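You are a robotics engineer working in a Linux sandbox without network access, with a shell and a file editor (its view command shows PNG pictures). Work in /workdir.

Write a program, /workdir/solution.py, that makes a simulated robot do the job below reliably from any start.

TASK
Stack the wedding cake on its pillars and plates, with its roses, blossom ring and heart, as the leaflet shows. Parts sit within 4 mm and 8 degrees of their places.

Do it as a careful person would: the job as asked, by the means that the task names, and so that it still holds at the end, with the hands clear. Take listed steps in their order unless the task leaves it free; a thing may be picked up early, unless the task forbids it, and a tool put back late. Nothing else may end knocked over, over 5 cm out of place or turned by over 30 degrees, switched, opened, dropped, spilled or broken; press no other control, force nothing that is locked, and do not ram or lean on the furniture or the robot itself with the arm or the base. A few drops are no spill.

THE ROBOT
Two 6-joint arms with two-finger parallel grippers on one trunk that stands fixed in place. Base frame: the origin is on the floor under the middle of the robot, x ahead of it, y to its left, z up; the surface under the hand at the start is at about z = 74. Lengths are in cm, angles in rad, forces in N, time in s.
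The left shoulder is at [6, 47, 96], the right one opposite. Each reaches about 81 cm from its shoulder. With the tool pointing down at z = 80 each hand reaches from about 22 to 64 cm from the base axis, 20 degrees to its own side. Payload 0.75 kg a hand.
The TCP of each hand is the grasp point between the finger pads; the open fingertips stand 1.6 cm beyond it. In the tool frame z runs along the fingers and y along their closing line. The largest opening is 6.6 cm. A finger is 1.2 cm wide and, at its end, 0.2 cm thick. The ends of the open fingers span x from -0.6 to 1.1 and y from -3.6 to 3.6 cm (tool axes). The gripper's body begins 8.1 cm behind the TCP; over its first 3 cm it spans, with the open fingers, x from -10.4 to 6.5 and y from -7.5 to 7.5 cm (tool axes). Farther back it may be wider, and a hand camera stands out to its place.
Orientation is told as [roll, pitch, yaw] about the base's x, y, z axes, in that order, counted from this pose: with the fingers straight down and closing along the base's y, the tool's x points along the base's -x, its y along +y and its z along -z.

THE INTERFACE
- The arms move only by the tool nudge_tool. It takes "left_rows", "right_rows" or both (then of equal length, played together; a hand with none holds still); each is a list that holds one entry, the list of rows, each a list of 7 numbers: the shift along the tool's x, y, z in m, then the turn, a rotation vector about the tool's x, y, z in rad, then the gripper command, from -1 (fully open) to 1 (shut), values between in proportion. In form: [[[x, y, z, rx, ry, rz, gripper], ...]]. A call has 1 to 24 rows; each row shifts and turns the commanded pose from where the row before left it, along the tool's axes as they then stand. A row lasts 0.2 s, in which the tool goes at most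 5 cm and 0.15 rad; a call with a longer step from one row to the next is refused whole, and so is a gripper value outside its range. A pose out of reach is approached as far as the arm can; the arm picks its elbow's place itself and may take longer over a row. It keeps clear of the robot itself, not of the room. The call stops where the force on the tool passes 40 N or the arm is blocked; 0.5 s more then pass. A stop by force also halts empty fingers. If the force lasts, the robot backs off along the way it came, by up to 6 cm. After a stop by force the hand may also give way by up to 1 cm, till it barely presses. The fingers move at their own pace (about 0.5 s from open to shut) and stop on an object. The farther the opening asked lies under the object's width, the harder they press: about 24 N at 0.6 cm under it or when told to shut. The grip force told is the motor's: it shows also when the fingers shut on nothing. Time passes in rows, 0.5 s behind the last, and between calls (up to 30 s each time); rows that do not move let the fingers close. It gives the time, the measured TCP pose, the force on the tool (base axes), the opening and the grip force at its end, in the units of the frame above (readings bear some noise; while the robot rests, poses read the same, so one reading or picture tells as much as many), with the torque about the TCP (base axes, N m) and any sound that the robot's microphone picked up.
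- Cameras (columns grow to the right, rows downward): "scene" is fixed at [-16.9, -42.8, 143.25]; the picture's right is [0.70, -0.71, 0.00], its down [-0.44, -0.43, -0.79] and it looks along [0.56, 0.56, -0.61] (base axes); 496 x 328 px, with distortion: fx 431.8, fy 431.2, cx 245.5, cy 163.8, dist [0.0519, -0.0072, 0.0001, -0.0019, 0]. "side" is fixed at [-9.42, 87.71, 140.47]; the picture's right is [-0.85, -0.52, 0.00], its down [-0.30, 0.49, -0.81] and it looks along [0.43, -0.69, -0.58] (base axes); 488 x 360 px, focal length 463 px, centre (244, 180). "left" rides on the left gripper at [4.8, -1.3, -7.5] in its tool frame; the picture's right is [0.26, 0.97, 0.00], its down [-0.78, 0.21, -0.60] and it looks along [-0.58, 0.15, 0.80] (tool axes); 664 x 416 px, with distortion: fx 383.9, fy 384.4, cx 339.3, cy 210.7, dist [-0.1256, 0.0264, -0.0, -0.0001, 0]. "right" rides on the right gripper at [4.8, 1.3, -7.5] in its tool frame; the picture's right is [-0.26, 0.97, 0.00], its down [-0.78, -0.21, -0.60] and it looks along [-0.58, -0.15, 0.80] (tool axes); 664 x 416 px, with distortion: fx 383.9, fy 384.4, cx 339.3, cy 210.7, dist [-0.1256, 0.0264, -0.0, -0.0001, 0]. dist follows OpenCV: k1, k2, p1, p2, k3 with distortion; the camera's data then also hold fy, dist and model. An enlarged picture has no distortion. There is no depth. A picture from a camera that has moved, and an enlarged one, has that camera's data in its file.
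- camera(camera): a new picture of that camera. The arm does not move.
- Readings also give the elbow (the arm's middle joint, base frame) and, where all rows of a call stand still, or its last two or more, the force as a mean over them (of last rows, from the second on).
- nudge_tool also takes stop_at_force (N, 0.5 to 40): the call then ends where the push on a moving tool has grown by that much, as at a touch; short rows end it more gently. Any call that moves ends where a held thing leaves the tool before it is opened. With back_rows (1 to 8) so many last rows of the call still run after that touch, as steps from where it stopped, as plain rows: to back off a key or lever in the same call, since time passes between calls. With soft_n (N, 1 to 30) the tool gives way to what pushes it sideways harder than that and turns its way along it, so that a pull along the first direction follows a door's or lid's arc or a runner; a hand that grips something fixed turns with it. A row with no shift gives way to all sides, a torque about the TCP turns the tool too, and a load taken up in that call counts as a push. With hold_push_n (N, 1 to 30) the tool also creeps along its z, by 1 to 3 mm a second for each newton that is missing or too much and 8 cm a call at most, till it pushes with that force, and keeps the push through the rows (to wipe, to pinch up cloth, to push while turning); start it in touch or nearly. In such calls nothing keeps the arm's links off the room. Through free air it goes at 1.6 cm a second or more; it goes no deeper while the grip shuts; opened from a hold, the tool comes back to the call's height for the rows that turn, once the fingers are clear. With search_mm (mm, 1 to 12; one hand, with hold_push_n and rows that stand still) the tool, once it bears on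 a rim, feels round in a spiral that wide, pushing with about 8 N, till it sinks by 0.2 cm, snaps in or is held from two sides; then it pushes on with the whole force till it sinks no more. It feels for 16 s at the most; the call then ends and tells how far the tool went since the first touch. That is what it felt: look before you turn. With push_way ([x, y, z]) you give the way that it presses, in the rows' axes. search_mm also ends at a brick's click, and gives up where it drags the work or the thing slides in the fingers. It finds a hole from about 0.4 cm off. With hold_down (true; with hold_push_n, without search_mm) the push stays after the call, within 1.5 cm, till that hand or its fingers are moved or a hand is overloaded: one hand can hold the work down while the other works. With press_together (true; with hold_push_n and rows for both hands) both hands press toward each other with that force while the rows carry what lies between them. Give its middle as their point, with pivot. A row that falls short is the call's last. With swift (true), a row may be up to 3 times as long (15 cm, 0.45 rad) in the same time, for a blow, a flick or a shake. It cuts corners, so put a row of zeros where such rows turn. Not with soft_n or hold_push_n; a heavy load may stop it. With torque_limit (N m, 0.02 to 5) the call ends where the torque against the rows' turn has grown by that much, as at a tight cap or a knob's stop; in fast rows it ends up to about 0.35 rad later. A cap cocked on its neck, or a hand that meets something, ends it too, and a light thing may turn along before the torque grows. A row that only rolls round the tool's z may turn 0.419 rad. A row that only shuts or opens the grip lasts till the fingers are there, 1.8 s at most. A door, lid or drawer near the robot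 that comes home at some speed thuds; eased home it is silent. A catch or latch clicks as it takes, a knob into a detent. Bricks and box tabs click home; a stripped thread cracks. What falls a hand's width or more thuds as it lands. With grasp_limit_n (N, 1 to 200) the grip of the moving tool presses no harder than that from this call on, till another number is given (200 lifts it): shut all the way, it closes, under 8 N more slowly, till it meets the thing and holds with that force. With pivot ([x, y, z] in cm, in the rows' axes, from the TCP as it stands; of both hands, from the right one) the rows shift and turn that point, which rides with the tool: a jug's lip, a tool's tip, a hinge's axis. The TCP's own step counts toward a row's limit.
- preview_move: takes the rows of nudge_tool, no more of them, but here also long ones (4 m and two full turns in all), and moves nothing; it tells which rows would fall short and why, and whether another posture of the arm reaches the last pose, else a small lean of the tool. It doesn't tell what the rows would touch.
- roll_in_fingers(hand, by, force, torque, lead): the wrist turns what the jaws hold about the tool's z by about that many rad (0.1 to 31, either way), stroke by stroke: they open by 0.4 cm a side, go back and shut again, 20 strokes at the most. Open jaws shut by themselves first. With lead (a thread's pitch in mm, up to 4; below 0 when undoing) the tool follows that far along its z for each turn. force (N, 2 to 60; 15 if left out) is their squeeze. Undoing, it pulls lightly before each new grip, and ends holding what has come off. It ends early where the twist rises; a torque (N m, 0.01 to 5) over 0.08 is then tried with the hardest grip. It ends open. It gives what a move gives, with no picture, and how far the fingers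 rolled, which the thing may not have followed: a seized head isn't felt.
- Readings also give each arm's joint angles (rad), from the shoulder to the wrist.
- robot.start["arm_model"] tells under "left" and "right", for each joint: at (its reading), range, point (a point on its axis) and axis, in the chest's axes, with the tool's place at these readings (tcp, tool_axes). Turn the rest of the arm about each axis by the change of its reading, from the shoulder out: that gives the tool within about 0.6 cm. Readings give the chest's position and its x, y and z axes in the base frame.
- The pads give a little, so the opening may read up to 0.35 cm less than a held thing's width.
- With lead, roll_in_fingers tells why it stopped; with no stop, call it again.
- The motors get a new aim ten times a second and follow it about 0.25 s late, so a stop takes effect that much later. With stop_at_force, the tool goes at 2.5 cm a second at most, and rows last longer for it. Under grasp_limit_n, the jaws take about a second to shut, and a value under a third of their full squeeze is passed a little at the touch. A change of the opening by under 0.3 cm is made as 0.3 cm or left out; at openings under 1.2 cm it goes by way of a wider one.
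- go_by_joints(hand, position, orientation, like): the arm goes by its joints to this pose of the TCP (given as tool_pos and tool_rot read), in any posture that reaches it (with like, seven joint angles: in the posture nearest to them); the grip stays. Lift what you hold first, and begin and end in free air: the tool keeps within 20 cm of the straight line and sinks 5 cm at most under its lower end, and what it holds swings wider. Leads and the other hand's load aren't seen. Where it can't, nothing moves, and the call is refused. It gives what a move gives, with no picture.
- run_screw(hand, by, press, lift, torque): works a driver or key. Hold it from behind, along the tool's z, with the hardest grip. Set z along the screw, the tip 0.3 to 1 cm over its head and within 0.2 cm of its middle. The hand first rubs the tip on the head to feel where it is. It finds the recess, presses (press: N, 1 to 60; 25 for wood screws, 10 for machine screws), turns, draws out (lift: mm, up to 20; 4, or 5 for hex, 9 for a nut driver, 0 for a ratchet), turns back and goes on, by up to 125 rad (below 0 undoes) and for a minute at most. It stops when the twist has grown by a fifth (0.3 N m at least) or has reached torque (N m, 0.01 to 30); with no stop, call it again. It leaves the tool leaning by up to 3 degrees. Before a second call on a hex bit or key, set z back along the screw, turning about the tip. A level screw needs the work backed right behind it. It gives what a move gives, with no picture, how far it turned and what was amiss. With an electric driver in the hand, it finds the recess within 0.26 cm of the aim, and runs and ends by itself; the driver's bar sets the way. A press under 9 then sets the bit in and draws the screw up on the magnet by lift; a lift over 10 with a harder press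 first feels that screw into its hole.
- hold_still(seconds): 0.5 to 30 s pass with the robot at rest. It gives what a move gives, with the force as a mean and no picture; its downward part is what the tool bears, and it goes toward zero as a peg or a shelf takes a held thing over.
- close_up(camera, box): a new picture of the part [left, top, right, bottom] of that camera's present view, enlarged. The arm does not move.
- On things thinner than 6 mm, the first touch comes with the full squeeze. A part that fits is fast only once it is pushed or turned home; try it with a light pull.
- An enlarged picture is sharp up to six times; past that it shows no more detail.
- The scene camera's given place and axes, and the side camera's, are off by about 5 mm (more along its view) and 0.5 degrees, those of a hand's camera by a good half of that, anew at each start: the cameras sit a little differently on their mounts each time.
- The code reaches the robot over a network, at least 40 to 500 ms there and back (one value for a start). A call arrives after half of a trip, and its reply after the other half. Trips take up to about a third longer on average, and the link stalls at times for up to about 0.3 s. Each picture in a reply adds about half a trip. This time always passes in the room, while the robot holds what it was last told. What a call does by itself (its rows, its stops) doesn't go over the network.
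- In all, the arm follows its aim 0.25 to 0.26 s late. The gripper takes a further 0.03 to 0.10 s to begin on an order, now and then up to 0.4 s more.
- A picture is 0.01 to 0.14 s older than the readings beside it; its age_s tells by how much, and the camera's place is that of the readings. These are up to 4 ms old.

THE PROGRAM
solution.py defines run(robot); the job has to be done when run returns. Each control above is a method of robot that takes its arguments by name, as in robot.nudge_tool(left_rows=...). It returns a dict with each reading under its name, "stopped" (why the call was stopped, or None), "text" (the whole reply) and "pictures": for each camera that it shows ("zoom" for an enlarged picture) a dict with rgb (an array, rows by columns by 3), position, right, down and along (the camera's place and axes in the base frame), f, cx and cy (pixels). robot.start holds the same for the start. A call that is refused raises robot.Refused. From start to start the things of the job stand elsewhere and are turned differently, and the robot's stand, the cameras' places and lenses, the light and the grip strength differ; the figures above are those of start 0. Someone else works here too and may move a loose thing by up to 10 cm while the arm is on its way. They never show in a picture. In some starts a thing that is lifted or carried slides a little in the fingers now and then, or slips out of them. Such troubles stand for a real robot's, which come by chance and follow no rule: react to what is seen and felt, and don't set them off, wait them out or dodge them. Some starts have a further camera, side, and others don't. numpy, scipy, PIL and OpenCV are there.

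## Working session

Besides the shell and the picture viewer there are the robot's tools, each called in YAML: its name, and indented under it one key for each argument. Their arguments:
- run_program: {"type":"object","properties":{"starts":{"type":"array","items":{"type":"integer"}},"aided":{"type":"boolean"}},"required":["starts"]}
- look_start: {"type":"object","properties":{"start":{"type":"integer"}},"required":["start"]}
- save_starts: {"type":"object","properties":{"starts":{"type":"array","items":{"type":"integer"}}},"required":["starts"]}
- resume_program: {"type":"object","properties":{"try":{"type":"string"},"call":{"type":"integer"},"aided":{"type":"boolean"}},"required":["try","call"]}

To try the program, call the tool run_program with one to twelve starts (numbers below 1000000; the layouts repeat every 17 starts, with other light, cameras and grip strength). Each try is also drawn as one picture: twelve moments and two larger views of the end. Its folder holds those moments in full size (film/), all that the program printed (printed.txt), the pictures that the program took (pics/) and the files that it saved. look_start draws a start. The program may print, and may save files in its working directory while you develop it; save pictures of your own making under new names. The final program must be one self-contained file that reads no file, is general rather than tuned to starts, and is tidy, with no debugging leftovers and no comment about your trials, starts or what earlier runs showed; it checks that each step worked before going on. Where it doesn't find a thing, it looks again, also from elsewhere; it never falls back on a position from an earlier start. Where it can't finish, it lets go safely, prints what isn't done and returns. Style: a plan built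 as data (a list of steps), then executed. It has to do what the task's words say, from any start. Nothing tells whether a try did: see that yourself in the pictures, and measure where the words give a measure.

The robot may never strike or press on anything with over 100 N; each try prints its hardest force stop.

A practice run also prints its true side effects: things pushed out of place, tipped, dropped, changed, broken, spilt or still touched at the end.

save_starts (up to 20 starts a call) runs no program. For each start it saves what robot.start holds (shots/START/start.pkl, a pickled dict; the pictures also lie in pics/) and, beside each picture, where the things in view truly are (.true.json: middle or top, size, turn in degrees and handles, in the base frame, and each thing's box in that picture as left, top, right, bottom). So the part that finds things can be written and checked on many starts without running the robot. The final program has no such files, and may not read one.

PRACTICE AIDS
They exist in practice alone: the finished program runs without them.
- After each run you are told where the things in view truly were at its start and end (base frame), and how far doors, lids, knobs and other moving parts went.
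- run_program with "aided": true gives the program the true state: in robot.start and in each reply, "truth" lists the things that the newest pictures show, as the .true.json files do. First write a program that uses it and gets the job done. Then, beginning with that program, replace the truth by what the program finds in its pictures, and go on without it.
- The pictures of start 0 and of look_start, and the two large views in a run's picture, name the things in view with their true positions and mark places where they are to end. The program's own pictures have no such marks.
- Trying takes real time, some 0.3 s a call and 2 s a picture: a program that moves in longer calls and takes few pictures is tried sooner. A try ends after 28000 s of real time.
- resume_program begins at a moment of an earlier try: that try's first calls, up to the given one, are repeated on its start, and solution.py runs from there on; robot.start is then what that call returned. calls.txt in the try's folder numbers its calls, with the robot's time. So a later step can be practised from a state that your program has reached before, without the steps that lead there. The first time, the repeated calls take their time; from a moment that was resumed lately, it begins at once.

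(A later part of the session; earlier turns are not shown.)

run_program:
  starts: [61,62,63,64,65,66,67,68,69,70,71,76]

```text
start 61: the program ran to its end; ended at 1535 s after 695 calls; force stops 0; side effects: none; picture: runs/026_start61/film.png
truly, at the start (base frame, cm): bottom cake tier middle [40.6, 5.2, 78.1], turned -86.0 degrees; pink sugar rose middle [35.0, 22.4, 76.4], turned -90.0 degrees; pink sugar rose middle [35.6, -11.3, 76.4], turned -90.0 degrees; pink sugar rose middle [35.0, 27.6, 76.4], turned -90.0 degrees; pink sugar rose middle [33.3, -16.0, 75.8], turned 50.0 degrees; red sugar rose middle [40.2, 23.6, 76.6], turned -112.0 degrees; long pillar middle [45.2, 22.5, 77.9], turned -90.0 degrees; long pillar middle [45.8, -11.3, 77.9], turned -90.0 degrees; long pillar middle [45.2, 27.7, 77.9], turned -90.0 degrees; long pillar middle [45.8, -16.5, 77.9], turned -90.0 degrees; large separator plate middle [33.2, -27.1, 76.5], turned -90.0 degrees; middle cake tier middle [51.4, 43.9, 77.8], turned 138.0 degrees; red sugar rose middle [30.0, -11.3, 76.6], turned -90.0 degrees; short pillar middle [39.1, 34.1, 77.1], turned 111.0 degrees; short pillar middle [50.0, -10.8, 77.1], turned 54.0 degrees; short pillar middle [38.7, 40.3, 77.1], turned -150.0 degrees
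truly, at the end (base frame, cm): bottom cake tier middle [40.6, 5.2, 78.1], turned -86.0 degrees; pink sugar rose middle [47.7, 5.7, 82.1], turned -105.0 degrees; pink sugar rose middle [41.1, -2.0, 82.1], turned -60.0 degrees; pink sugar rose middle [40.1, 12.3, 82.1], turned -104.0 degrees; pink sugar rose middle [33.4, 4.6, 82.1], turned -56.0 degrees; red sugar rose middle [40.6, 5.1, 94.1], turned -128.0 degrees; long pillar middle [44.0, 9.1, 83.6], turned -89.0 degrees; long pillar middle [37.2, 1.2, 83.6], turned -72.0 degrees; long pillar middle [36.6, 8.6, 83.6], turned -98.0 degrees; long pillar middle [44.5, 1.8, 83.6], turned -30.0 degrees; large separator plate middle [40.6, 5.2, 87.7], turned 94.0 degrees; middle cake tier middle [40.6, 5.2, 90.3], turned -175.0 degrees; red sugar rose middle [40.6, 5.2, 82.9], turned -121.0 degrees; short pillar middle [37.7, 7.6, 94.0], turned 156.0 degrees; short pillar middle [38.1, 2.3, 94.0], turned 67.0 degrees; short pillar middle [43.1, 8.1, 94.0], turned -134.0 degrees
stacked 20 1115 s cpu 112 MB 264 pics 240

start 62: the program ran to its end; ended at 1789 s after 780 calls; force stops 0; side effects: none; picture: runs/026_start62/film.png
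truly, at the start (base frame, cm): bottom cake tier middle [46.4, 5.6, 78.1], turned -92.0 degrees; pink sugar rose middle [46.2, 22.2, 76.4], turned -61.0 degrees; pink sugar rose middle [45.6, -11.3, 76.4], turned -90.0 degrees; pink sugar rose middle [44.9, 27.6, 76.4], turned -91.0 degrees; pink sugar rose middle [45.6, -16.5, 76.4], turned -90.0 degrees; red sugar rose middle [39.2, 22.5, 76.6], turned -91.0 degrees; long pillar middle [56.2, 23.0, 77.9], turned 165.0 degrees; long pillar middle [60.3, -10.1, 77.9], turned 106.0 degrees; long pillar middle [55.1, 27.3, 77.9], turned -91.0 degrees; long pillar middle [57.1, -13.6, 77.9], turned -104.0 degrees; large separator plate middle [43.2, -27.1, 76.5], turned -90.0 degrees; middle cake tier middle [59.6, 42.0, 78.0], turned 147.0 degrees; red sugar rose middle [40.0, -11.3, 76.6], turned -90.0 degrees; short pillar middle [51.0, 30.3, 77.1], turned -19.0 degrees; short pillar middle [50.8, -11.3, 77.1], turned -90.0 degrees; short pillar middle [61.7, 19.4, 76.3], turned 176.0 degrees
truly, at the end (base frame, cm): bottom cake tier middle [46.4, 5.6, 78.1], turned -92.0 degrees; pink sugar rose middle [46.6, 12.7, 82.1], turned -76.0 degrees; pink sugar rose middle [46.1, -1.6, 82.1], turned -71.0 degrees; pink sugar rose middle [53.5, 5.3, 82.1], turned -137.0 degrees; pink sugar rose middle [39.2, 5.8, 82.1], turned -90.0 degrees; red sugar rose middle [46.5, 5.5, 94.1], turned -121.0 degrees; long pillar middle [42.8, 9.4, 83.6], turned 153.0 degrees; long pillar middle [42.6, 2.0, 83.6], turned 136.0 degrees; long pillar middle [50.2, 9.1, 83.6], turned -95.0 degrees; long pillar middle [50.0, 1.7, 83.6], turned -74.0 degrees; large separator plate middle [46.4, 5.5, 87.7], turned -92.0 degrees; middle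 cake tier middle [46.5, 5.5, 90.3], turned 88.0 degrees; red sugar rose middle [46.4, 5.6, 82.9], turned -134.0 degrees; short pillar middle [49.2, 8.1, 94.0], turned -5.0 degrees; short pillar middle [43.7, 2.8, 94.0], turned -60.0 degrees; short pillar middle [43.9, 8.2, 94.0], turned 144.0 degrees
stacked 20 1262 s cpu 144 MB 352 pics 259

start 63: the program ran to its end; ended at 1114 s after 510 calls; force stops 0; side effects: wd short1 is still touched; picture: runs/026_start63/film.png
truly, at the start (base frame, cm): bottom cake tier middle [33.0, 20.0, 78.1], turned -90.0 degrees; pink sugar rose middle [33.3, 36.2, 76.4], turned 155.0 degrees; pink sugar rose middle [30.6, 3.7, 76.4], turned -90.0 degrees; pink sugar rose middle [28.7, 41.3, 76.4], turned -87.0 degrees; pink sugar rose middle [30.6, -1.5, 76.4], turned -90.0 degrees; red sugar rose middle [23.4, 35.9, 76.6], turned -87.0 degrees; long pillar middle [39.2, 36.6, 77.9], turned -87.0 degrees; long pillar middle [42.6, 5.5, 77.9], turned 61.0 degrees; long pillar middle [38.9, 41.8, 77.9], turned -87.0 degrees; long pillar middle [40.8, -1.5, 77.9], turned -90.0 degrees; large separator plate middle [28.2, -12.1, 76.5], turned -90.0 degrees; middle cake tier middle [41.0, 61.0, 77.9], turned -70.0 degrees; red sugar rose middle [25.0, 3.7, 76.6], turned -90.0 degrees; short pillar middle [46.7, 34.2, 74.9], turned -122.0 degrees; short pillar middle [38.2, 4.5, 77.1], turned 129.0 degrees; short pillar middle [33.9, 41.6, 77.1], turned -87.0 degrees
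truly, at the end (base frame, cm): bottom cake tier middle [33.0, 20.0, 78.1], turned -90.0 degrees; pink sugar rose middle [33.0, 12.8, 82.1], turned 113.0 degrees; pink sugar rose middle [40.2, 20.0, 82.1], turned -45.0 degrees; pink sugar rose middle [33.0, 27.2, 82.1], turned -115.0 degrees; pink sugar rose middle [25.8, 20.0, 82.1], turned -45.0 degrees; red sugar rose middle [33.1, 19.9, 94.1], turned -89.0 degrees; long pillar middle [36.7, 23.7, 83.6], turned -103.0 degrees; long pillar middle [29.3, 16.2, 83.6], turned 40.0 degrees; long pillar middle [29.3, 23.7, 83.6], turned -72.0 degrees; long pillar middle [36.7, 16.3, 83.6], turned -89.0 degrees; large separator plate middle [33.1, 20.0, 87.7], turned -90.0 degrees; middle cake tier middle [33.1, 19.9, 90.3], turned 180.0 degrees; red sugar rose middle [33.0, 20.0, 82.9], turned -105.0 degrees; short pillar middle [46.7, 34.2, 74.9], turned -122.0 degrees; short pillar middle [40.0, 51.4, 105.7], turned 130.0 degrees; short pillar middle [35.8, 17.2, 94.0], turned -169.0 degrees
TROUBLE 492 the right arm did not get there (row 7 (row 7: the arm would
TROUBLE 493 the right arm did not get there (row 1 (row 1: the arm would
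TROUBLE 494 the right arm did not get there (row 1 (row 1: the arm would
TROUBLE 495 the right arm did not get there (row 1 (row 1: the arm would
TROUBLE 496 the right arm did not get there (row 1 (row 1: the arm would
TROUBLE 497 the right arm did not get there (row 1 (row 1: the arm would
TROUBLE 498 the right arm did not get there (row 1 (row 1: the arm would
TROUBLE 499 the right arm did not get there (row 1 (row 1: the arm would
TROUBLE 500 the right arm did not get there (row 1 (row 1: the arm would
TROUBLE 501 the right arm did not get there (row 1 (row 1: the arm would
TROUBLE 502 the right arm did not get there (row 1 (row 1: the arm would
TROUBLE 503 the right arm did not get there (row 1 (row 1: the arm would
TROUBLE 504 the right arm did not get there (row 1 (row 1: the arm would
TROUBLE 505 the right arm did not get there (row 1 (row 1: the arm would
Stopped, as the right arm did not get there (row 1 (row 1: the arm would meet the other arm; short by 3.1 cm and 0.035 rad)). Not done: the short pillars, the small plate, the top tier, the blossom ring, the heart
stacked 13 850 s cpu 102 MB 342 pics 166

start 64: the program ran to its end; ended at 1671 s after 748 calls; force stops 0; side effects: none; picture: runs/026_start64/film.png
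truly, at the start (base frame, cm): bottom cake tier middle [38.0, 5.0, 78.1], turned -90.0 degrees; pink sugar rose middle [40.8, 22.5, 76.4], turned 138.0 degrees; pink sugar rose middle [35.6, -11.3, 76.4], turned -90.0 degrees; pink sugar rose middle [34.6, 26.5, 76.4], turned -91.0 degrees; pink sugar rose middle [35.6, -16.5, 76.4], turned -90.0 degrees; red sugar rose middle [28.9, 21.4, 76.6], turned -91.0 degrees; long pillar middle [43.4, 29.2, 77.9], turned -173.0 degrees; long pillar middle [53.6, -11.6, 74.9], turned -89.0 degrees; long pillar middle [44.9, 33.0, 77.9], turned 4.0 degrees; long pillar middle [45.0, -17.7, 77.9], turned 73.0 degrees; large separator plate middle [33.2, -27.1, 76.5], turned -90.0 degrees; middle cake tier middle [46.4, 43.7, 78.0], turned -57.0 degrees; red sugar rose middle [30.0, -11.3, 76.6], turned -90.0 degrees; short pillar middle [48.6, 19.5, 77.1], turned 72.0 degrees; short pillar middle [40.8, -11.3, 77.1], turned -90.0 degrees; short pillar middle [39.6, 29.3, 77.1], turned 91.0 degrees
truly, at the end (base frame, cm): bottom cake tier middle [38.0, 5.0, 78.1], turned -90.0 degrees; pink sugar rose middle [38.0, 12.2, 82.1], turned 123.0 degrees; pink sugar rose middle [30.8, 5.0, 82.1], turned -61.0 degrees; pink sugar rose middle [45.2, 5.0, 82.1], turned -119.0 degrees; pink sugar rose middle [38.0, -2.2, 82.1], turned -73.0 degrees; red sugar rose middle [38.0, 5.1, 94.1], turned -121.0 degrees; long pillar middle [41.7, 8.7, 83.6], turned -169.0 degrees; long pillar middle [34.3, 1.3, 83.6], turned -106.0 degrees; long pillar middle [41.7, 1.3, 83.6], turned 34.0 degrees; long pillar middle [34.3, 8.7, 83.6], turned 119.0 degrees; large separator plate middle [38.0, 5.0, 87.7], turned 0.0 degrees; middle cake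 tier middle [38.0, 5.0, 90.3], turned -90.0 degrees; red sugar rose middle [38.0, 5.0, 82.9], turned -16.0 degrees; short pillar middle [40.7, 7.8, 94.0], turned 55.0 degrees; short pillar middle [35.3, 2.3, 94.0], turned -100.0 degrees; short pillar middle [35.3, 7.7, 94.0], turned 151.0 degrees
stacked 20 1156 s cpu 109 MB 331 pics 253

start 65: the program ran to its end; ended at 1826 s after 865 calls; force stops 0; side effects: none; picture: runs/026_start65/film.png
truly, at the start (base frame, cm): bottom cake tier middle [44.1, 9.9, 78.1], turned -89.0 degrees; pink sugar rose middle [39.2, 27.1, 76.4], turned -92.0 degrees; pink sugar rose middle [41.8, -5.0, 76.4], turned 108.0 degrees; pink sugar rose middle [39.4, 32.3, 76.4], turned -92.0 degrees; pink sugar rose middle [40.6, -11.5, 76.4], turned -90.0 degrees; red sugar rose middle [33.6, 27.3, 76.6], turned -92.0 degrees; long pillar middle [49.4, 26.7, 77.9], turned -92.0 degrees; long pillar middle [52.7, -4.0, 77.9], turned 173.0 degrees; long pillar middle [48.5, 30.3, 77.9], turned -144.0 degrees; long pillar middle [49.8, -10.0, 77.9], turned 176.0 degrees; large separator plate middle [38.2, -22.1, 76.5], turned -90.0 degrees; middle cake tier middle [53.2, 45.7, 78.0], turned -82.0 degrees; red sugar rose middle [35.0, -6.3, 76.6], turned -90.0 degrees; short pillar middle [44.4, 26.9, 77.1], turned -92.0 degrees; short pillar middle [45.8, -6.3, 77.1], turned -90.0 degrees; short pillar middle [53.5, 24.4, 77.1], turned -172.0 degrees
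truly, at the end (base frame, cm): bottom cake tier middle [44.1, 9.9, 78.1], turned -89.0 degrees; pink sugar rose middle [51.4, 10.1, 82.1], turned -121.0 degrees; pink sugar rose middle [36.9, 9.7, 82.1], turned 138.0 degrees; pink sugar rose middle [44.0, 17.2, 82.1], turned -106.0 degrees; pink sugar rose middle [44.3, 2.8, 82.1], turned -61.0 degrees; red sugar rose middle [44.0, 10.0, 94.1], turned -121.0 degrees; long pillar middle [47.7, 13.7, 83.6], turned -103.0 degrees; long pillar middle [40.5, 6.1, 83.6], turned -172.0 degrees; long pillar middle [40.3, 13.5, 83.6], turned -175.0 degrees; long pillar middle [47.9, 6.3, 83.6], turned -145.0 degrees; large separator plate middle [44.1, 9.9, 87.7], turned -88.0 degrees; middle cake tier middle [44.0, 10.0, 90.3], turned -89.0 degrees; red sugar rose middle [44.2, 9.9, 82.9], turned -102.0 degrees; short pillar middle [46.6, 12.8, 94.0], turned -48.0 degrees; short pillar middle [41.3, 7.3, 94.0], turned -86.0 degrees; short pillar middle [41.2, 12.7, 94.0], turned 124.0 degrees
TROUBLE 575 a part (short) is not where it should be
TROUBLE 729 a part (top) is not where it should be
stacked 20 1263 s cpu 126 MB 293 pics 283

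start 66: the program ran to its end; ended at 1602 s after 714 calls; force stops 0; side effects: none; picture: runs/026_start66/film.png
truly, at the start (base frame, cm): bottom cake tier middle [34.8, 4.9, 78.1], turned -90.0 degrees; pink sugar rose middle [30.6, 21.3, 76.4], turned -90.0 degrees; pink sugar rose middle [30.5, -11.1, 76.4], turned -90.0 degrees; pink sugar rose middle [30.6, 26.5, 76.4], turned -90.0 degrees; pink sugar rose middle [30.5, -16.3, 76.4], turned -90.0 degrees; red sugar rose middle [36.0, 24.1, 76.6], turned 100.0 degrees; long pillar middle [38.9, 21.7, 77.9], turned -98.0 degrees; long pillar middle [41.3, -9.1, 77.9], turned -76.0 degrees; long pillar middle [40.8, 26.5, 77.9], turned -90.0 degrees; long pillar middle [42.0, -13.7, 77.9], turned -109.0 degrees; large separator plate middle [28.1, -26.9, 76.5], turned -90.0 degrees; middle cake tier middle [48.4, 40.1, 77.7], turned 109.0 degrees; red sugar rose middle [24.9, -11.1, 76.6], turned -90.0 degrees; short pillar middle [35.8, 21.3, 77.1], turned -90.0 degrees; short pillar middle [37.0, -10.3, 77.1], turned -78.0 degrees; short pillar middle [47.5, 19.9, 76.0], turned 120.0 degrees
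truly, at the end (base frame, cm): bottom cake tier middle [34.8, 4.9, 78.1], turned -90.0 degrees; pink sugar rose middle [42.0, 4.9, 82.1], turned -105.0 degrees; pink sugar rose middle [27.6, 4.8, 82.1], turned -90.0 degrees; pink sugar rose middle [34.7, 12.1, 82.1], turned -106.0 degrees; pink sugar rose middle [34.8, -2.3, 82.1], turned -75.0 degrees; red sugar rose middle [34.8, 4.9, 94.1], turned 100.0 degrees; long pillar middle [38.5, 8.6, 83.6], turned -98.0 degrees; long pillar middle [31.1, 1.2, 83.6], turned -60.0 degrees; long pillar middle [31.0, 8.5, 83.6], turned -90.0 degrees; long pillar middle [38.5, 1.2, 83.6], turned -124.0 degrees; large separator plate middle [34.8, 4.9, 87.7], turned -180.0 degrees; middle cake tier middle [34.9, 4.9, 90.3], turned 90.0 degrees; red sugar rose middle [34.8, 4.9, 82.9], turned -106.0 degrees; short pillar middle [32.2, 7.6, 94.0], turned -15.0 degrees; short pillar middle [37.6, 7.6, 94.0], turned -108.0 degrees; short pillar middle [32.2, 2.2, 94.0], turned 150.0 degrees
stacked 20 1155 s cpu 117 MB 318 pics 240

start 67: the program ran to its end; ended at 1530 s after 728 calls; force stops 0; side effects: none; picture: runs/026_start67/film.png
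truly, at the start (base frame, cm): bottom cake tier middle [38.7, 9.0, 78.1], turned -90.0 degrees; pink sugar rose middle [35.6, 26.3, 76.4], turned -90.0 degrees; pink sugar rose middle [35.8, -6.4, 76.4], turned -91.0 degrees; pink sugar rose middle [35.7, 34.1, 76.4], turned 104.0 degrees; pink sugar rose middle [34.0, -9.8, 75.8], turned -103.0 degrees; red sugar rose middle [30.0, 26.3, 76.6], turned -90.0 degrees; long pillar middle [45.8, 26.3, 77.9], turned -90.0 degrees; long pillar middle [46.0, -6.5, 77.9], turned -91.0 degrees; long pillar middle [45.8, 31.5, 77.9], turned -90.0 degrees; long pillar middle [46.0, -11.7, 77.9], turned -91.0 degrees; large separator plate middle [33.2, -22.1, 76.5], turned -91.0 degrees; middle cake tier middle [47.3, 47.5, 78.0], turned -57.0 degrees; red sugar rose middle [30.2, -6.3, 76.6], turned -91.0 degrees; short pillar middle [39.8, 28.4, 77.1], turned -95.0 degrees; short pillar middle [41.0, -6.4, 77.1], turned -91.0 degrees; short pillar middle [40.8, 31.5, 77.1], turned -90.0 degrees
truly, at the end (base frame, cm): bottom cake tier middle [38.7, 9.0, 78.1], turned -90.0 degrees; pink sugar rose middle [45.9, 9.0, 82.1], turned -105.0 degrees; pink sugar rose middle [31.5, 9.0, 82.1], turned -76.0 degrees; pink sugar rose middle [38.7, 16.3, 82.1], turned 90.0 degrees; pink sugar rose middle [38.7, 1.9, 82.1], turned -155.0 degrees; red sugar rose middle [38.8, 9.1, 94.1], turned -119.0 degrees; long pillar middle [42.4, 12.7, 83.6], turned -105.0 degrees; long pillar middle [35.0, 5.3, 83.6], turned -74.0 degrees; long pillar middle [35.0, 12.7, 83.6], turned -91.0 degrees; long pillar middle [42.4, 5.3, 83.6], turned -30.0 degrees; large separator plate middle [38.7, 9.0, 87.7], turned -90.0 degrees; middle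 cake tier middle [38.8, 9.0, 90.3], turned -91.0 degrees; red sugar rose middle [38.7, 9.0, 82.9], turned -16.0 degrees; short pillar middle [41.5, 11.7, 94.0], turned -95.0 degrees; short pillar middle [36.0, 6.4, 94.0], turned -74.0 degrees; short pillar middle [36.1, 11.8, 94.0], turned -120.0 degrees
stacked 20 1121 s cpu 118 MB 333 pics 245

start 68: the program ran to its end; ended at 1560 s after 718 calls; force stops 0; side effects: none; picture: runs/026_start68/film.png
truly, at the start (base frame, cm): bottom cake tier middle [37.1, 14.5, 78.1], turned -87.0 degrees; pink sugar rose middle [35.8, 31.8, 76.4], turned -88.0 degrees; pink sugar rose middle [35.6, -1.3, 76.4], turned -90.0 degrees; pink sugar rose middle [35.6, 37.0, 76.4], turned -88.0 degrees; pink sugar rose middle [35.6, -6.5, 76.4], turned -90.0 degrees; red sugar rose middle [30.2, 31.5, 76.6], turned -88.0 degrees; long pillar middle [46.0, 32.1, 77.9], turned -88.0 degrees; long pillar middle [48.4, -0.2, 77.9], turned 175.0 degrees; long pillar middle [46.3, 40.7, 77.9], turned 49.0 degrees; long pillar middle [47.2, -8.6, 77.9], turned 80.0 degrees; large separator plate middle [33.2, -17.1, 76.5], turned -90.0 degrees; middle cake tier middle [47.0, 53.5, 78.0], turned -52.0 degrees; red sugar rose middle [30.0, -1.3, 76.6], turned -90.0 degrees; short pillar middle [41.0, 32.0, 77.1], turned -88.0 degrees; short pillar middle [40.8, -1.3, 77.1], turned -90.0 degrees; short pillar middle [40.8, 37.1, 77.1], turned -88.0 degrees
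truly, at the end (base frame, cm): bottom cake tier middle [37.1, 14.5, 78.1], turned -87.0 degrees; pink sugar rose middle [44.3, 14.9, 82.1], turned -102.0 degrees; pink sugar rose middle [36.8, 21.7, 82.1], turned -46.0 degrees; pink sugar rose middle [29.9, 14.1, 82.1], turned -134.0 degrees; pink sugar rose middle [37.5, 7.3, 82.1], turned -105.0 degrees; red sugar rose middle [37.1, 14.5, 94.1], turned -75.0 degrees; long pillar middle [40.6, 18.4, 83.6], turned -103.0 degrees; long pillar middle [41.0, 11.0, 83.6], turned 160.0 degrees; long pillar middle [33.3, 18.1, 83.6], turned 45.0 degrees; long pillar middle [33.6, 10.6, 83.6], turned 128.0 degrees; large separator plate middle [37.1, 14.5, 87.7], turned -87.0 degrees; middle cake tier middle [37.1, 14.5, 90.3], turned -87.0 degrees; red sugar rose middle [37.1, 14.5, 82.9], turned -116.0 degrees; short pillar middle [39.7, 17.4, 94.0], turned -104.0 degrees; short pillar middle [34.6, 11.7, 94.0], turned -95.0 degrees; short pillar middle [34.3, 17.1, 94.0], turned -31.0 degrees
stacked 20 1125 s cpu 113 MB 281 pics 241

start 69: the program ran to its end; ended at 1700 s after 774 calls; force stops 0; side effects: none; picture: runs/026_start69/film.png
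truly, at the start (base frame, cm): bottom cake tier middle [38.0, 15.0, 78.1], turned -90.0 degrees; pink sugar rose middle [34.1, 32.8, 76.4], turned -91.0 degrees; pink sugar rose middle [35.6, -1.3, 76.4], turned -90.0 degrees; pink sugar rose middle [34.1, 38.0, 76.4], turned -91.0 degrees; pink sugar rose middle [35.6, -6.5, 76.4], turned -90.0 degrees; red sugar rose middle [28.5, 32.9, 76.6], turned -91.0 degrees; long pillar middle [44.3, 32.7, 77.9], turned -91.0 degrees; long pillar middle [47.7, 0.7, 77.9], turned -125.0 degrees; long pillar middle [44.3, 37.9, 77.9], turned -91.0 degrees; long pillar middle [45.8, -6.5, 77.9], turned -90.0 degrees; large separator plate middle [33.2, -17.1, 76.5], turned -90.0 degrees; middle cake tier middle [44.7, 54.1, 78.0], turned -1.0 degrees; red sugar rose middle [30.0, -1.3, 76.6], turned -90.0 degrees; short pillar middle [39.3, 32.8, 77.1], turned -91.0 degrees; short pillar middle [53.4, 0.9, 74.9], turned -80.0 degrees; short pillar middle [39.3, 38.0, 77.1], turned -91.0 degrees
truly, at the end (base frame, cm): bottom cake tier middle [38.0, 15.0, 78.1], turned -90.0 degrees; pink sugar rose middle [45.2, 15.0, 82.1], turned -121.0 degrees; pink sugar rose middle [38.0, 22.2, 82.1], turned -46.0 degrees; pink sugar rose middle [30.8, 14.9, 82.1], turned -136.0 degrees; pink sugar rose middle [38.0, 7.8, 82.1], turned -47.0 degrees; red sugar rose middle [38.1, 15.0, 94.1], turned -121.0 degrees; long pillar middle [41.7, 18.7, 83.6], turned -105.0 degrees; long pillar middle [34.4, 18.7, 83.6], turned -94.0 degrees; long pillar middle [41.8, 11.3, 83.6], turned -105.0 degrees; long pillar middle [34.3, 11.3, 83.6], turned -60.0 degrees; large separator plate middle [38.1, 15.0, 87.7], turned -90.0 degrees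; middle cake tier middle [38.1, 15.0, 90.3], turned -91.0 degrees; red sugar rose middle [38.0, 15.0, 82.9], turned -138.0 degrees; short pillar middle [40.7, 12.3, 94.0], turned -30.0 degrees; short pillar middle [35.4, 12.4, 94.0], turned 175.0 degrees; short pillar middle [40.8, 17.7, 94.0], turned -91.0 degrees
TROUBLE 721 a part (heart) is not where it should be
stacked 20 1182 s cpu 128 MB 325 pics 258

start 70: the program ran to its end; ended at 1587 s after 720 calls; force stops 0; side effects: none; picture: runs/026_start70/film.png
truly, at the start (base frame, cm): bottom cake tier middle [36.7, 5.1, 78.1], turned -91.0 degrees; pink sugar rose middle [52.0, 21.5, 75.0], turned 179.0 degrees; pink sugar rose middle [35.6, -11.3, 76.4], turned -90.0 degrees; pink sugar rose middle [35.8, 26.8, 76.4], turned -90.0 degrees; pink sugar rose middle [35.6, -16.5, 76.4], turned -90.0 degrees; red sugar rose middle [30.2, 21.5, 76.6], turned -90.0 degrees; long pillar middle [46.0, 21.6, 77.9], turned -90.0 degrees; long pillar middle [44.5, -10.6, 77.9], turned 173.0 degrees; long pillar middle [46.0, 26.8, 77.9], turned -90.0 degrees; long pillar middle [45.3, -14.5, 77.9], turned -97.0 degrees; large separator plate middle [33.2, -27.1, 76.5], turned -90.0 degrees; middle cake tier middle [46.2, 38.1, 78.0], turned 168.0 degrees; red sugar rose middle [30.0, -11.3, 76.6], turned -90.0 degrees; short pillar middle [41.0, 21.6, 77.1], turned -90.0 degrees; short pillar middle [40.8, -11.3, 77.1], turned -90.0 degrees; short pillar middle [41.0, 25.3, 77.1], turned -117.0 degrees
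truly, at the end (base frame, cm): bottom cake tier middle [36.7, 5.1, 78.1], turned -91.0 degrees; pink sugar rose middle [36.8, 12.3, 82.1], turned 179.0 degrees; pink sugar rose middle [29.5, 5.3, 82.1], turned -45.0 degrees; pink sugar rose middle [43.9, 5.0, 82.1], turned -91.0 degrees; pink sugar rose middle [36.6, -2.0, 82.1], turned -70.0 degrees; red sugar rose middle [36.8, 5.0, 94.1], turned -91.0 degrees; long pillar middle [40.5, 8.7, 83.6], turned -104.0 degrees; long pillar middle [33.1, 8.9, 83.6], turned -142.0 degrees; long pillar middle [33.0, 1.5, 83.6], turned -91.0 degrees; long pillar middle [40.3, 1.3, 83.6], turned -44.0 degrees; large separator plate middle [36.7, 5.0, 87.7], turned -91.0 degrees; middle cake tier middle [36.8, 5.0, 90.3], turned 89.0 degrees; red sugar rose middle [36.7, 5.2, 82.9], turned -15.0 degrees; short pillar middle [34.2, 7.7, 94.0], turned -74.0 degrees; short pillar middle [39.5, 2.2, 94.0], turned -33.0 degrees; short pillar middle [39.6, 7.6, 94.0], turned -87.0 degrees
stacked 20 1137 s cpu 111 MB 328 pics 245

start 71: the program ran to its end; ended at 2036 s after 863 calls; force stops 0; side effects: none; picture: runs/026_start71/film.png
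truly, at the start (base frame, cm): bottom cake tier middle [34.7, 10.6, 78.1], turned -89.0 degrees; pink sugar rose middle [30.6, 26.3, 76.4], turned -90.0 degrees; pink sugar rose middle [30.6, -6.3, 76.4], turned -90.0 degrees; pink sugar rose middle [30.6, 31.5, 76.4], turned -90.0 degrees; pink sugar rose middle [30.6, -11.5, 76.4], turned -90.0 degrees; red sugar rose middle [25.0, 26.3, 76.6], turned -90.0 degrees; long pillar middle [40.8, 26.3, 77.9], turned -90.0 degrees; long pillar middle [42.6, -4.1, 77.9], turned 5.0 degrees; long pillar middle [48.6, 26.8, 74.9], turned -90.0 degrees; long pillar middle [40.8, -11.5, 77.9], turned -90.0 degrees; large separator plate middle [28.2, -22.1, 76.5], turned -90.0 degrees; middle cake tier middle [45.4, 47.9, 78.0], turned -129.0 degrees; red sugar rose middle [25.0, -6.3, 76.6], turned -90.0 degrees; short pillar middle [35.8, 26.3, 77.1], turned -90.0 degrees; short pillar middle [37.7, -6.2, 77.1], turned -163.0 degrees; short pillar middle [33.9, 35.6, 77.1], turned -16.0 degrees
truly, at the end (base frame, cm): bottom cake tier middle [34.7, 10.6, 78.1], turned -89.0 degrees; pink sugar rose middle [41.9, 10.7, 82.1], turned -105.0 degrees; pink sugar rose middle [34.7, 17.8, 82.1], turned -46.0 degrees; pink sugar rose middle [34.8, 3.5, 82.1], turned -135.0 degrees; pink sugar rose middle [27.5, 10.5, 82.1], turned -13.0 degrees; long pillar middle [38.3, 14.4, 83.6], turned -86.0 degrees; long pillar middle [38.5, 7.0, 83.6], turned 33.0 degrees; long pillar middle [31.0, 14.3, 83.6], turned 14.0 degrees; long pillar middle [31.1, 6.9, 83.6], turned -36.0 degrees; large separator plate middle [34.8, 10.7, 87.7], turned -179.0 degrees; middle cake tier middle [34.8, 10.8, 90.3], turned -180.0 degrees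; red sugar rose middle [34.7, 10.6, 82.9], turned -119.0 degrees; short pillar middle [37.5, 13.5, 94.0], turned -81.0 degrees; short pillar middle [32.1, 8.0, 94.0], turned -143.0 degrees; short pillar middle [32.1, 13.4, 94.0], turned 44.0 degrees; short pillar middle [37.5, 8.1, 94.0], turned 11.0 degrees
TROUBLE 738 a part (heart) is not where it should be
stacked 20 1306 s cpu 139 MB 360 pics 297

start 76: the program ran to its end; ended at 1701 s after 780 calls; force stops 0; side effects: none; picture: runs/026_start76/film.png
truly, at the start (base frame, cm): bottom cake tier middle [43.0, 0.0, 78.1], turned -90.0 degrees; pink sugar rose middle [38.8, 18.3, 76.4], turned -88.0 degrees; pink sugar rose middle [40.3, -16.2, 76.4], turned -87.0 degrees; pink sugar rose middle [38.7, 23.5, 76.4], turned -88.0 degrees; pink sugar rose middle [40.6, -21.4, 76.4], turned -87.0 degrees; red sugar rose middle [33.3, 18.1, 76.6], turned -88.0 degrees; long pillar middle [49.0, 18.6, 77.9], turned -88.0 degrees; long pillar middle [50.2, -14.0, 77.9], turned 12.0 degrees; long pillar middle [48.8, 23.8, 77.9], turned -88.0 degrees; long pillar middle [50.8, -20.9, 77.9], turned -87.0 degrees; large separator plate middle [38.8, -32.1, 76.5], turned -87.0 degrees; middle cake tier middle [52.3, 39.9, 78.0], turned -84.0 degrees; red sugar rose middle [34.7, -16.5, 76.6], turned -87.0 degrees; short pillar middle [45.4, 19.4, 77.1], turned -109.0 degrees; short pillar middle [44.1, -14.9, 77.1], turned 64.0 degrees; short pillar middle [57.1, 11.4, 76.3], turned 168.0 degrees
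truly, at the end (base frame, cm): bottom cake tier middle [43.0, 0.0, 78.1], turned -90.0 degrees; pink sugar rose middle [43.0, 7.1, 82.1], turned -103.0 degrees; pink sugar rose middle [43.0, -7.2, 82.1], turned -73.0 degrees; pink sugar rose middle [35.8, 0.0, 82.1], turned -132.0 degrees; pink sugar rose middle [50.2, 0.0, 82.1], turned -44.0 degrees; red sugar rose middle [43.0, 0.0, 82.9], turned -104.0 degrees; long pillar middle [39.3, -3.7, 83.6], turned -72.0 degrees; long pillar middle [46.7, -3.7, 83.6], turned 12.0 degrees; long pillar middle [46.7, 3.7, 83.6], turned -72.0 degrees; long pillar middle [39.3, 3.7, 83.6], turned -42.0 degrees; large separator plate middle [43.0, -0.1, 87.7], turned 0.0 degrees; middle cake tier middle [43.0, 0.0, 90.3], turned 179.0 degrees; red sugar rose middle [43.0, -0.1, 94.1], turned -25.0 degrees; short pillar middle [40.3, 2.7, 94.0], turned -82.0 degrees; short pillar middle [45.7, 2.7, 94.0], turned 48.0 degrees; short pillar middle [45.7, -2.7, 94.0], turned 169.0 degrees
TROUBLE 646 a part (top) is not where it should be
stacked 20 1184 s cpu 122 MB 306 pics 264
```

```bash
cd /workdir && ls && wc -l src/*.py && ls runs | tail -30 && cat runs/026_start63/notes.txt | tail -60
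```

```text
G.pkl
base.py
c1.py
c2.py
c3.py
cal7.pkl
core.py
dev_exp.py
dev_inj.py
dev_job.py
dev_prev.py
dev_rec.py
dev_rose.py
dev_survey.py
dl.py
dv.py
exp7.py
f1.py
g1.py
g2.py
g3.py
g4.py
geo.py
gfit.py
held.pkl
kin.py
mk.sh
mont.py
pics
plot.py
runs
shots
solution.py
src
start0
sub.py
surv.py
survey_run.py
t1.py
t10.py
t11.py
t12.py
t13.py
t14.py
t15.py
t16.py
t17.py
t18.py
t19.py
t2.py
t20.py
t21.py
t22.py
t23.py
t24.py
t25.py
t26.py
t27.py
t28.py
t29.py
t3.py
t30.py
t31.py
t32.py
t33.py
t34.py
t35.py
t36.py
t37.py
t38.py
t39.py
t4.py
t40.py
t41.py
t42.py
t43.py
t44.py
t45.py
t46.py
t47.py
t48.py
t49.py
t5.py
t50.py
t51.py
t52.py
t53.py
t54.py
t55.py
t56.py
t57.py
t58.py
t59.py
t6.py
t60.py
t61.py
t62.py
t63.py
t64.py
t65.py
t66.py
t67.py
t7.py
t8.py
t9.py
view
   219 src/a_frames.py
   121 src/b_solids.py
   130 src/c_shapes.py
   347 src/d_vision.py
   222 src/e_room.py
   143 src/f_arm.py
   303 src/g_find.py
   340 src/h_bench.py
   204 src/i_grasp.py
   344 src/j_job.py
    10 src/k_run.py
  2383 total
023_start42
023_start46
023_start48
024_start51
024_start52
024_start53
024_start54
024_start55
024_start56
024_start57
024_start58
024_start59
024_start60
025_start51
025_start53
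025_start54
025_start57
025_start58
026_start61
026_start62
026_start63
026_start64
026_start65
026_start66
026_start67
026_start68
026_start69
026_start70
026_start71
026_start76
437   regain 0.34 slid [ 1.43 -0.07  0.21] [-1.48 10.37  1.73]
437    observe 0.36 [ 0.58  1.41  0.59 -0.95  1.09 -0.  ]
439      glide [ 1.75 -0.05  2.12  0.17 -0.15  0.39]
441    fit#85 2 mid 0.70/24 red 0.39/6 moved [ 0.27 -1.59 -0.79  0.64 -1.16  0.  ] slack [-0.33  2.28 -0.87 -0.    0.03 -0.24]
441   CHECK True 0.40 [ 0.6  -0.49 -0.24 -0.45  0.58  0.  ]
441 PICK short left [33.78 41.47 74.83] lean 0 tilt 30  spot 0 gap 1.6
444    fit#86 1 sho 0.77/18 moved [-2.37  0.58  0.03 -0.13 -0.15  1.68] slack [ 0.14 -0.03 -0.14  0.01  0.01 -0.  ]
445      glide [ 1.07  1.2  -1.92 -0.18  0.31  0.16]
449      settle 5 [-0.09 -0.71  0.29]
450      glide [-1.45 -1.17 -1.2  -0.03  0.26 -0.06]
451   shut 1.7
452      glide [ 1.38  1.32  2.54  0.33 -0.1   0.61]
460    fit#87 3 mid 0.73/38 sho 0.80/30 moved [-0.21 -0.12  0.15 -0.93  1.05 -1.25] slack [-0.44  0.79 -1.07  0.14  0.01 -0.13]
460    fit#88 3 mid 0.73/38 sho 0.80/30 moved [ 0.04 -0.   -0.03 -0.6   0.03 -0.99] slack [-0.61  0.9  -1.09  0.13  0.01 -0.15]
460   regain 0.80 slid [-0.77 -0.27  0.46] [-1.68  1.06 -2.51]
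465      settle 5 [-0.78  0.1   0.07]
467    fit#89 3 mid 0.73/40 sho 0.79/30 moved [-0.02  0.01  0.06 -0.03  0.04 -0.06] slack [-0.64  1.07 -1.44  0.14 -0.   -0.17]
467    observe 0.79 [-0.58  0.31 14.61  0.03  0.01 -0.  ]
468      glide [ 0.24  0.01 -1.68  0.15  0.18 -0.01]
470    fit#90 2 mid 0.68/29 sho 0.81/24 moved [-0.02 -0.02  0.02 -0.21  0.   -0.4 ] slack [-0.76  1.16 -1.5   0.15  0.   -0.18]
470    observe 0.81 [-0.95 -0.03  2.35 -0.09 -0.16  0.  ]
472      glide [ 0.09 -0.82  1.25  0.15  0.07  0.26]
474    fit#91 2 mid 0.72/29 sho 0.76/30 moved [ 0.44  0.07 -2.09 -0.01  0.25 -0.7 ] slack [-0.4   1.02 -1.26  0.15 -0.01 -0.12]
474   CHECK True 0.76 [-0.69 -0.08  0.23 -0.1   0.08 -0.  ]
474 PICK short left [38.15  4.28 74.84] lean 0 tilt 30  spot 1 gap 1.6
479    fit#92 1 sho 0.73/19 moved [ 3.43  0.1  -0.23 -0.08 -1.06 -0.33] slack [-0.2  -0.01  1.35  0.01  0.09  0.  ]
480      glide [ 0.28 -0.77 -1.85 -0.02 -0.17  0.63]
483      settle 4 [ 0.14 -0.78  0.41]
484      glide [-0.33  0.65  0.97 -0.24 -0.11  0.12]
485   shut 1.8
486      glide [-0.82  1.62  1.86  0.27  0.04  0.45]
492 TROUBLE the right arm did not get there (row 7 (row 7: the arm would meet the other arm; short by 2.0 cm and 0.017 rad)) ['execute', 'advance', 'place', 'bring', 'travel', 'follow', 'send']
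492 SET DOWN
493 TROUBLE the right arm did not get there (row 1 (row 1: the arm would meet the other arm; short by 2.8 cm and 0.017 rad)) ['execute', 'recover', 'set_down', 'travel', 'travel', 'follow', 'send']
493 SET DOWN
494 TROUBLE the right arm did not get there (row 1 (row 1: the arm would meet the other arm; short by 2.9 cm and 0.017 rad)) ['execute', 'recover', 'set_down', 'travel', 'travel', 'follow', 'send']
494 SET DOWN
495 TROUBLE the right arm did not get there (row 1 (row 1: the arm would meet the other arm; short by 3.0 cm and 0.017 rad)) ['execute', 'recover', 'set_down', 'travel', 'travel', 'follow', 'send']
495 SET DOWN
496 TROUBLE the right arm did not get there (row 1 (row 1: the arm would meet the other arm; short by 2.9 cm and 0.017 rad)) ['execute', 'recover', 'set_down', 'travel', 'travel', 'follow', 'send']
496 SET DOWN
497 TROUBLE the right arm did not get there (row 1 (row 1: the arm would meet the other arm; short by 3.0 cm and 0.017 rad)) ['execute', 'recover', 'set_down', 'travel', 'travel', 'follow', 'send']
497 SET DOWN
498 TROUBLE the right arm did not get there (row 1 (row 1: the arm would meet the other arm; short by 3.0 cm and 0.017 rad)) ['execute', 'recover', 'set_down', 'travel', 'travel', 'follow', 'send']
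498 SET DOWN
499 TROUBLE the right arm did not get there (row 1 (row 1: the arm would meet the other arm; short by 3.0 cm and 0.017 rad)) ['execute', 'recover', 'set_down', 'travel', 'travel', 'follow', 'send']
499 SET DOWN
500 TROUBLE the right arm did not get there (row 1 (row 1: the arm would meet the other arm; short by 2.9 cm and 0.017 rad)) ['execute', 'recover', 'set_down', 'travel', 'travel', 'follow', 'send']
500 SET DOWN
501 TROUBLE the right arm did not get there (row 1 (row 1: the arm would meet the other arm; short by 3.1 cm and 0.035 rad)) ['execute', 'recover', 'set_down', 'travel', 'travel', 'follow', 'send']
501 SET DOWN
502 TROUBLE the right arm did not get there (row 1 (row 1: the arm would meet the other arm; short by 3.1 cm and 0.035 rad)) ['execute', 'recover', 'set_down', 'travel', 'travel', 'follow', 'send']
502 SET DOWN
503 TROUBLE the right arm did not get there (row 1 (row 1: the arm would meet the other arm; short by 3.1 cm and 0.035 rad)) ['execute', 'recover', 'set_down', 'travel', 'travel', 'follow', 'send']
503 SET DOWN
504 TROUBLE the right arm did not get there (row 1 (row 1: the arm would meet the other arm; short by 3.0 cm and 0.035 rad)) ['execute', 'recover', 'set_down', 'travel', 'travel', 'follow', 'send']
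504 SET DOWN
505 TROUBLE the right arm did not get there (row 1 (row 1: the arm would meet the other arm; short by 3.2 cm and 0.035 rad)) ['execute', 'recover', 'set_down', 'travel', 'travel', 'follow', 'send']
505 SET DOWN
506 SET DOWN
```

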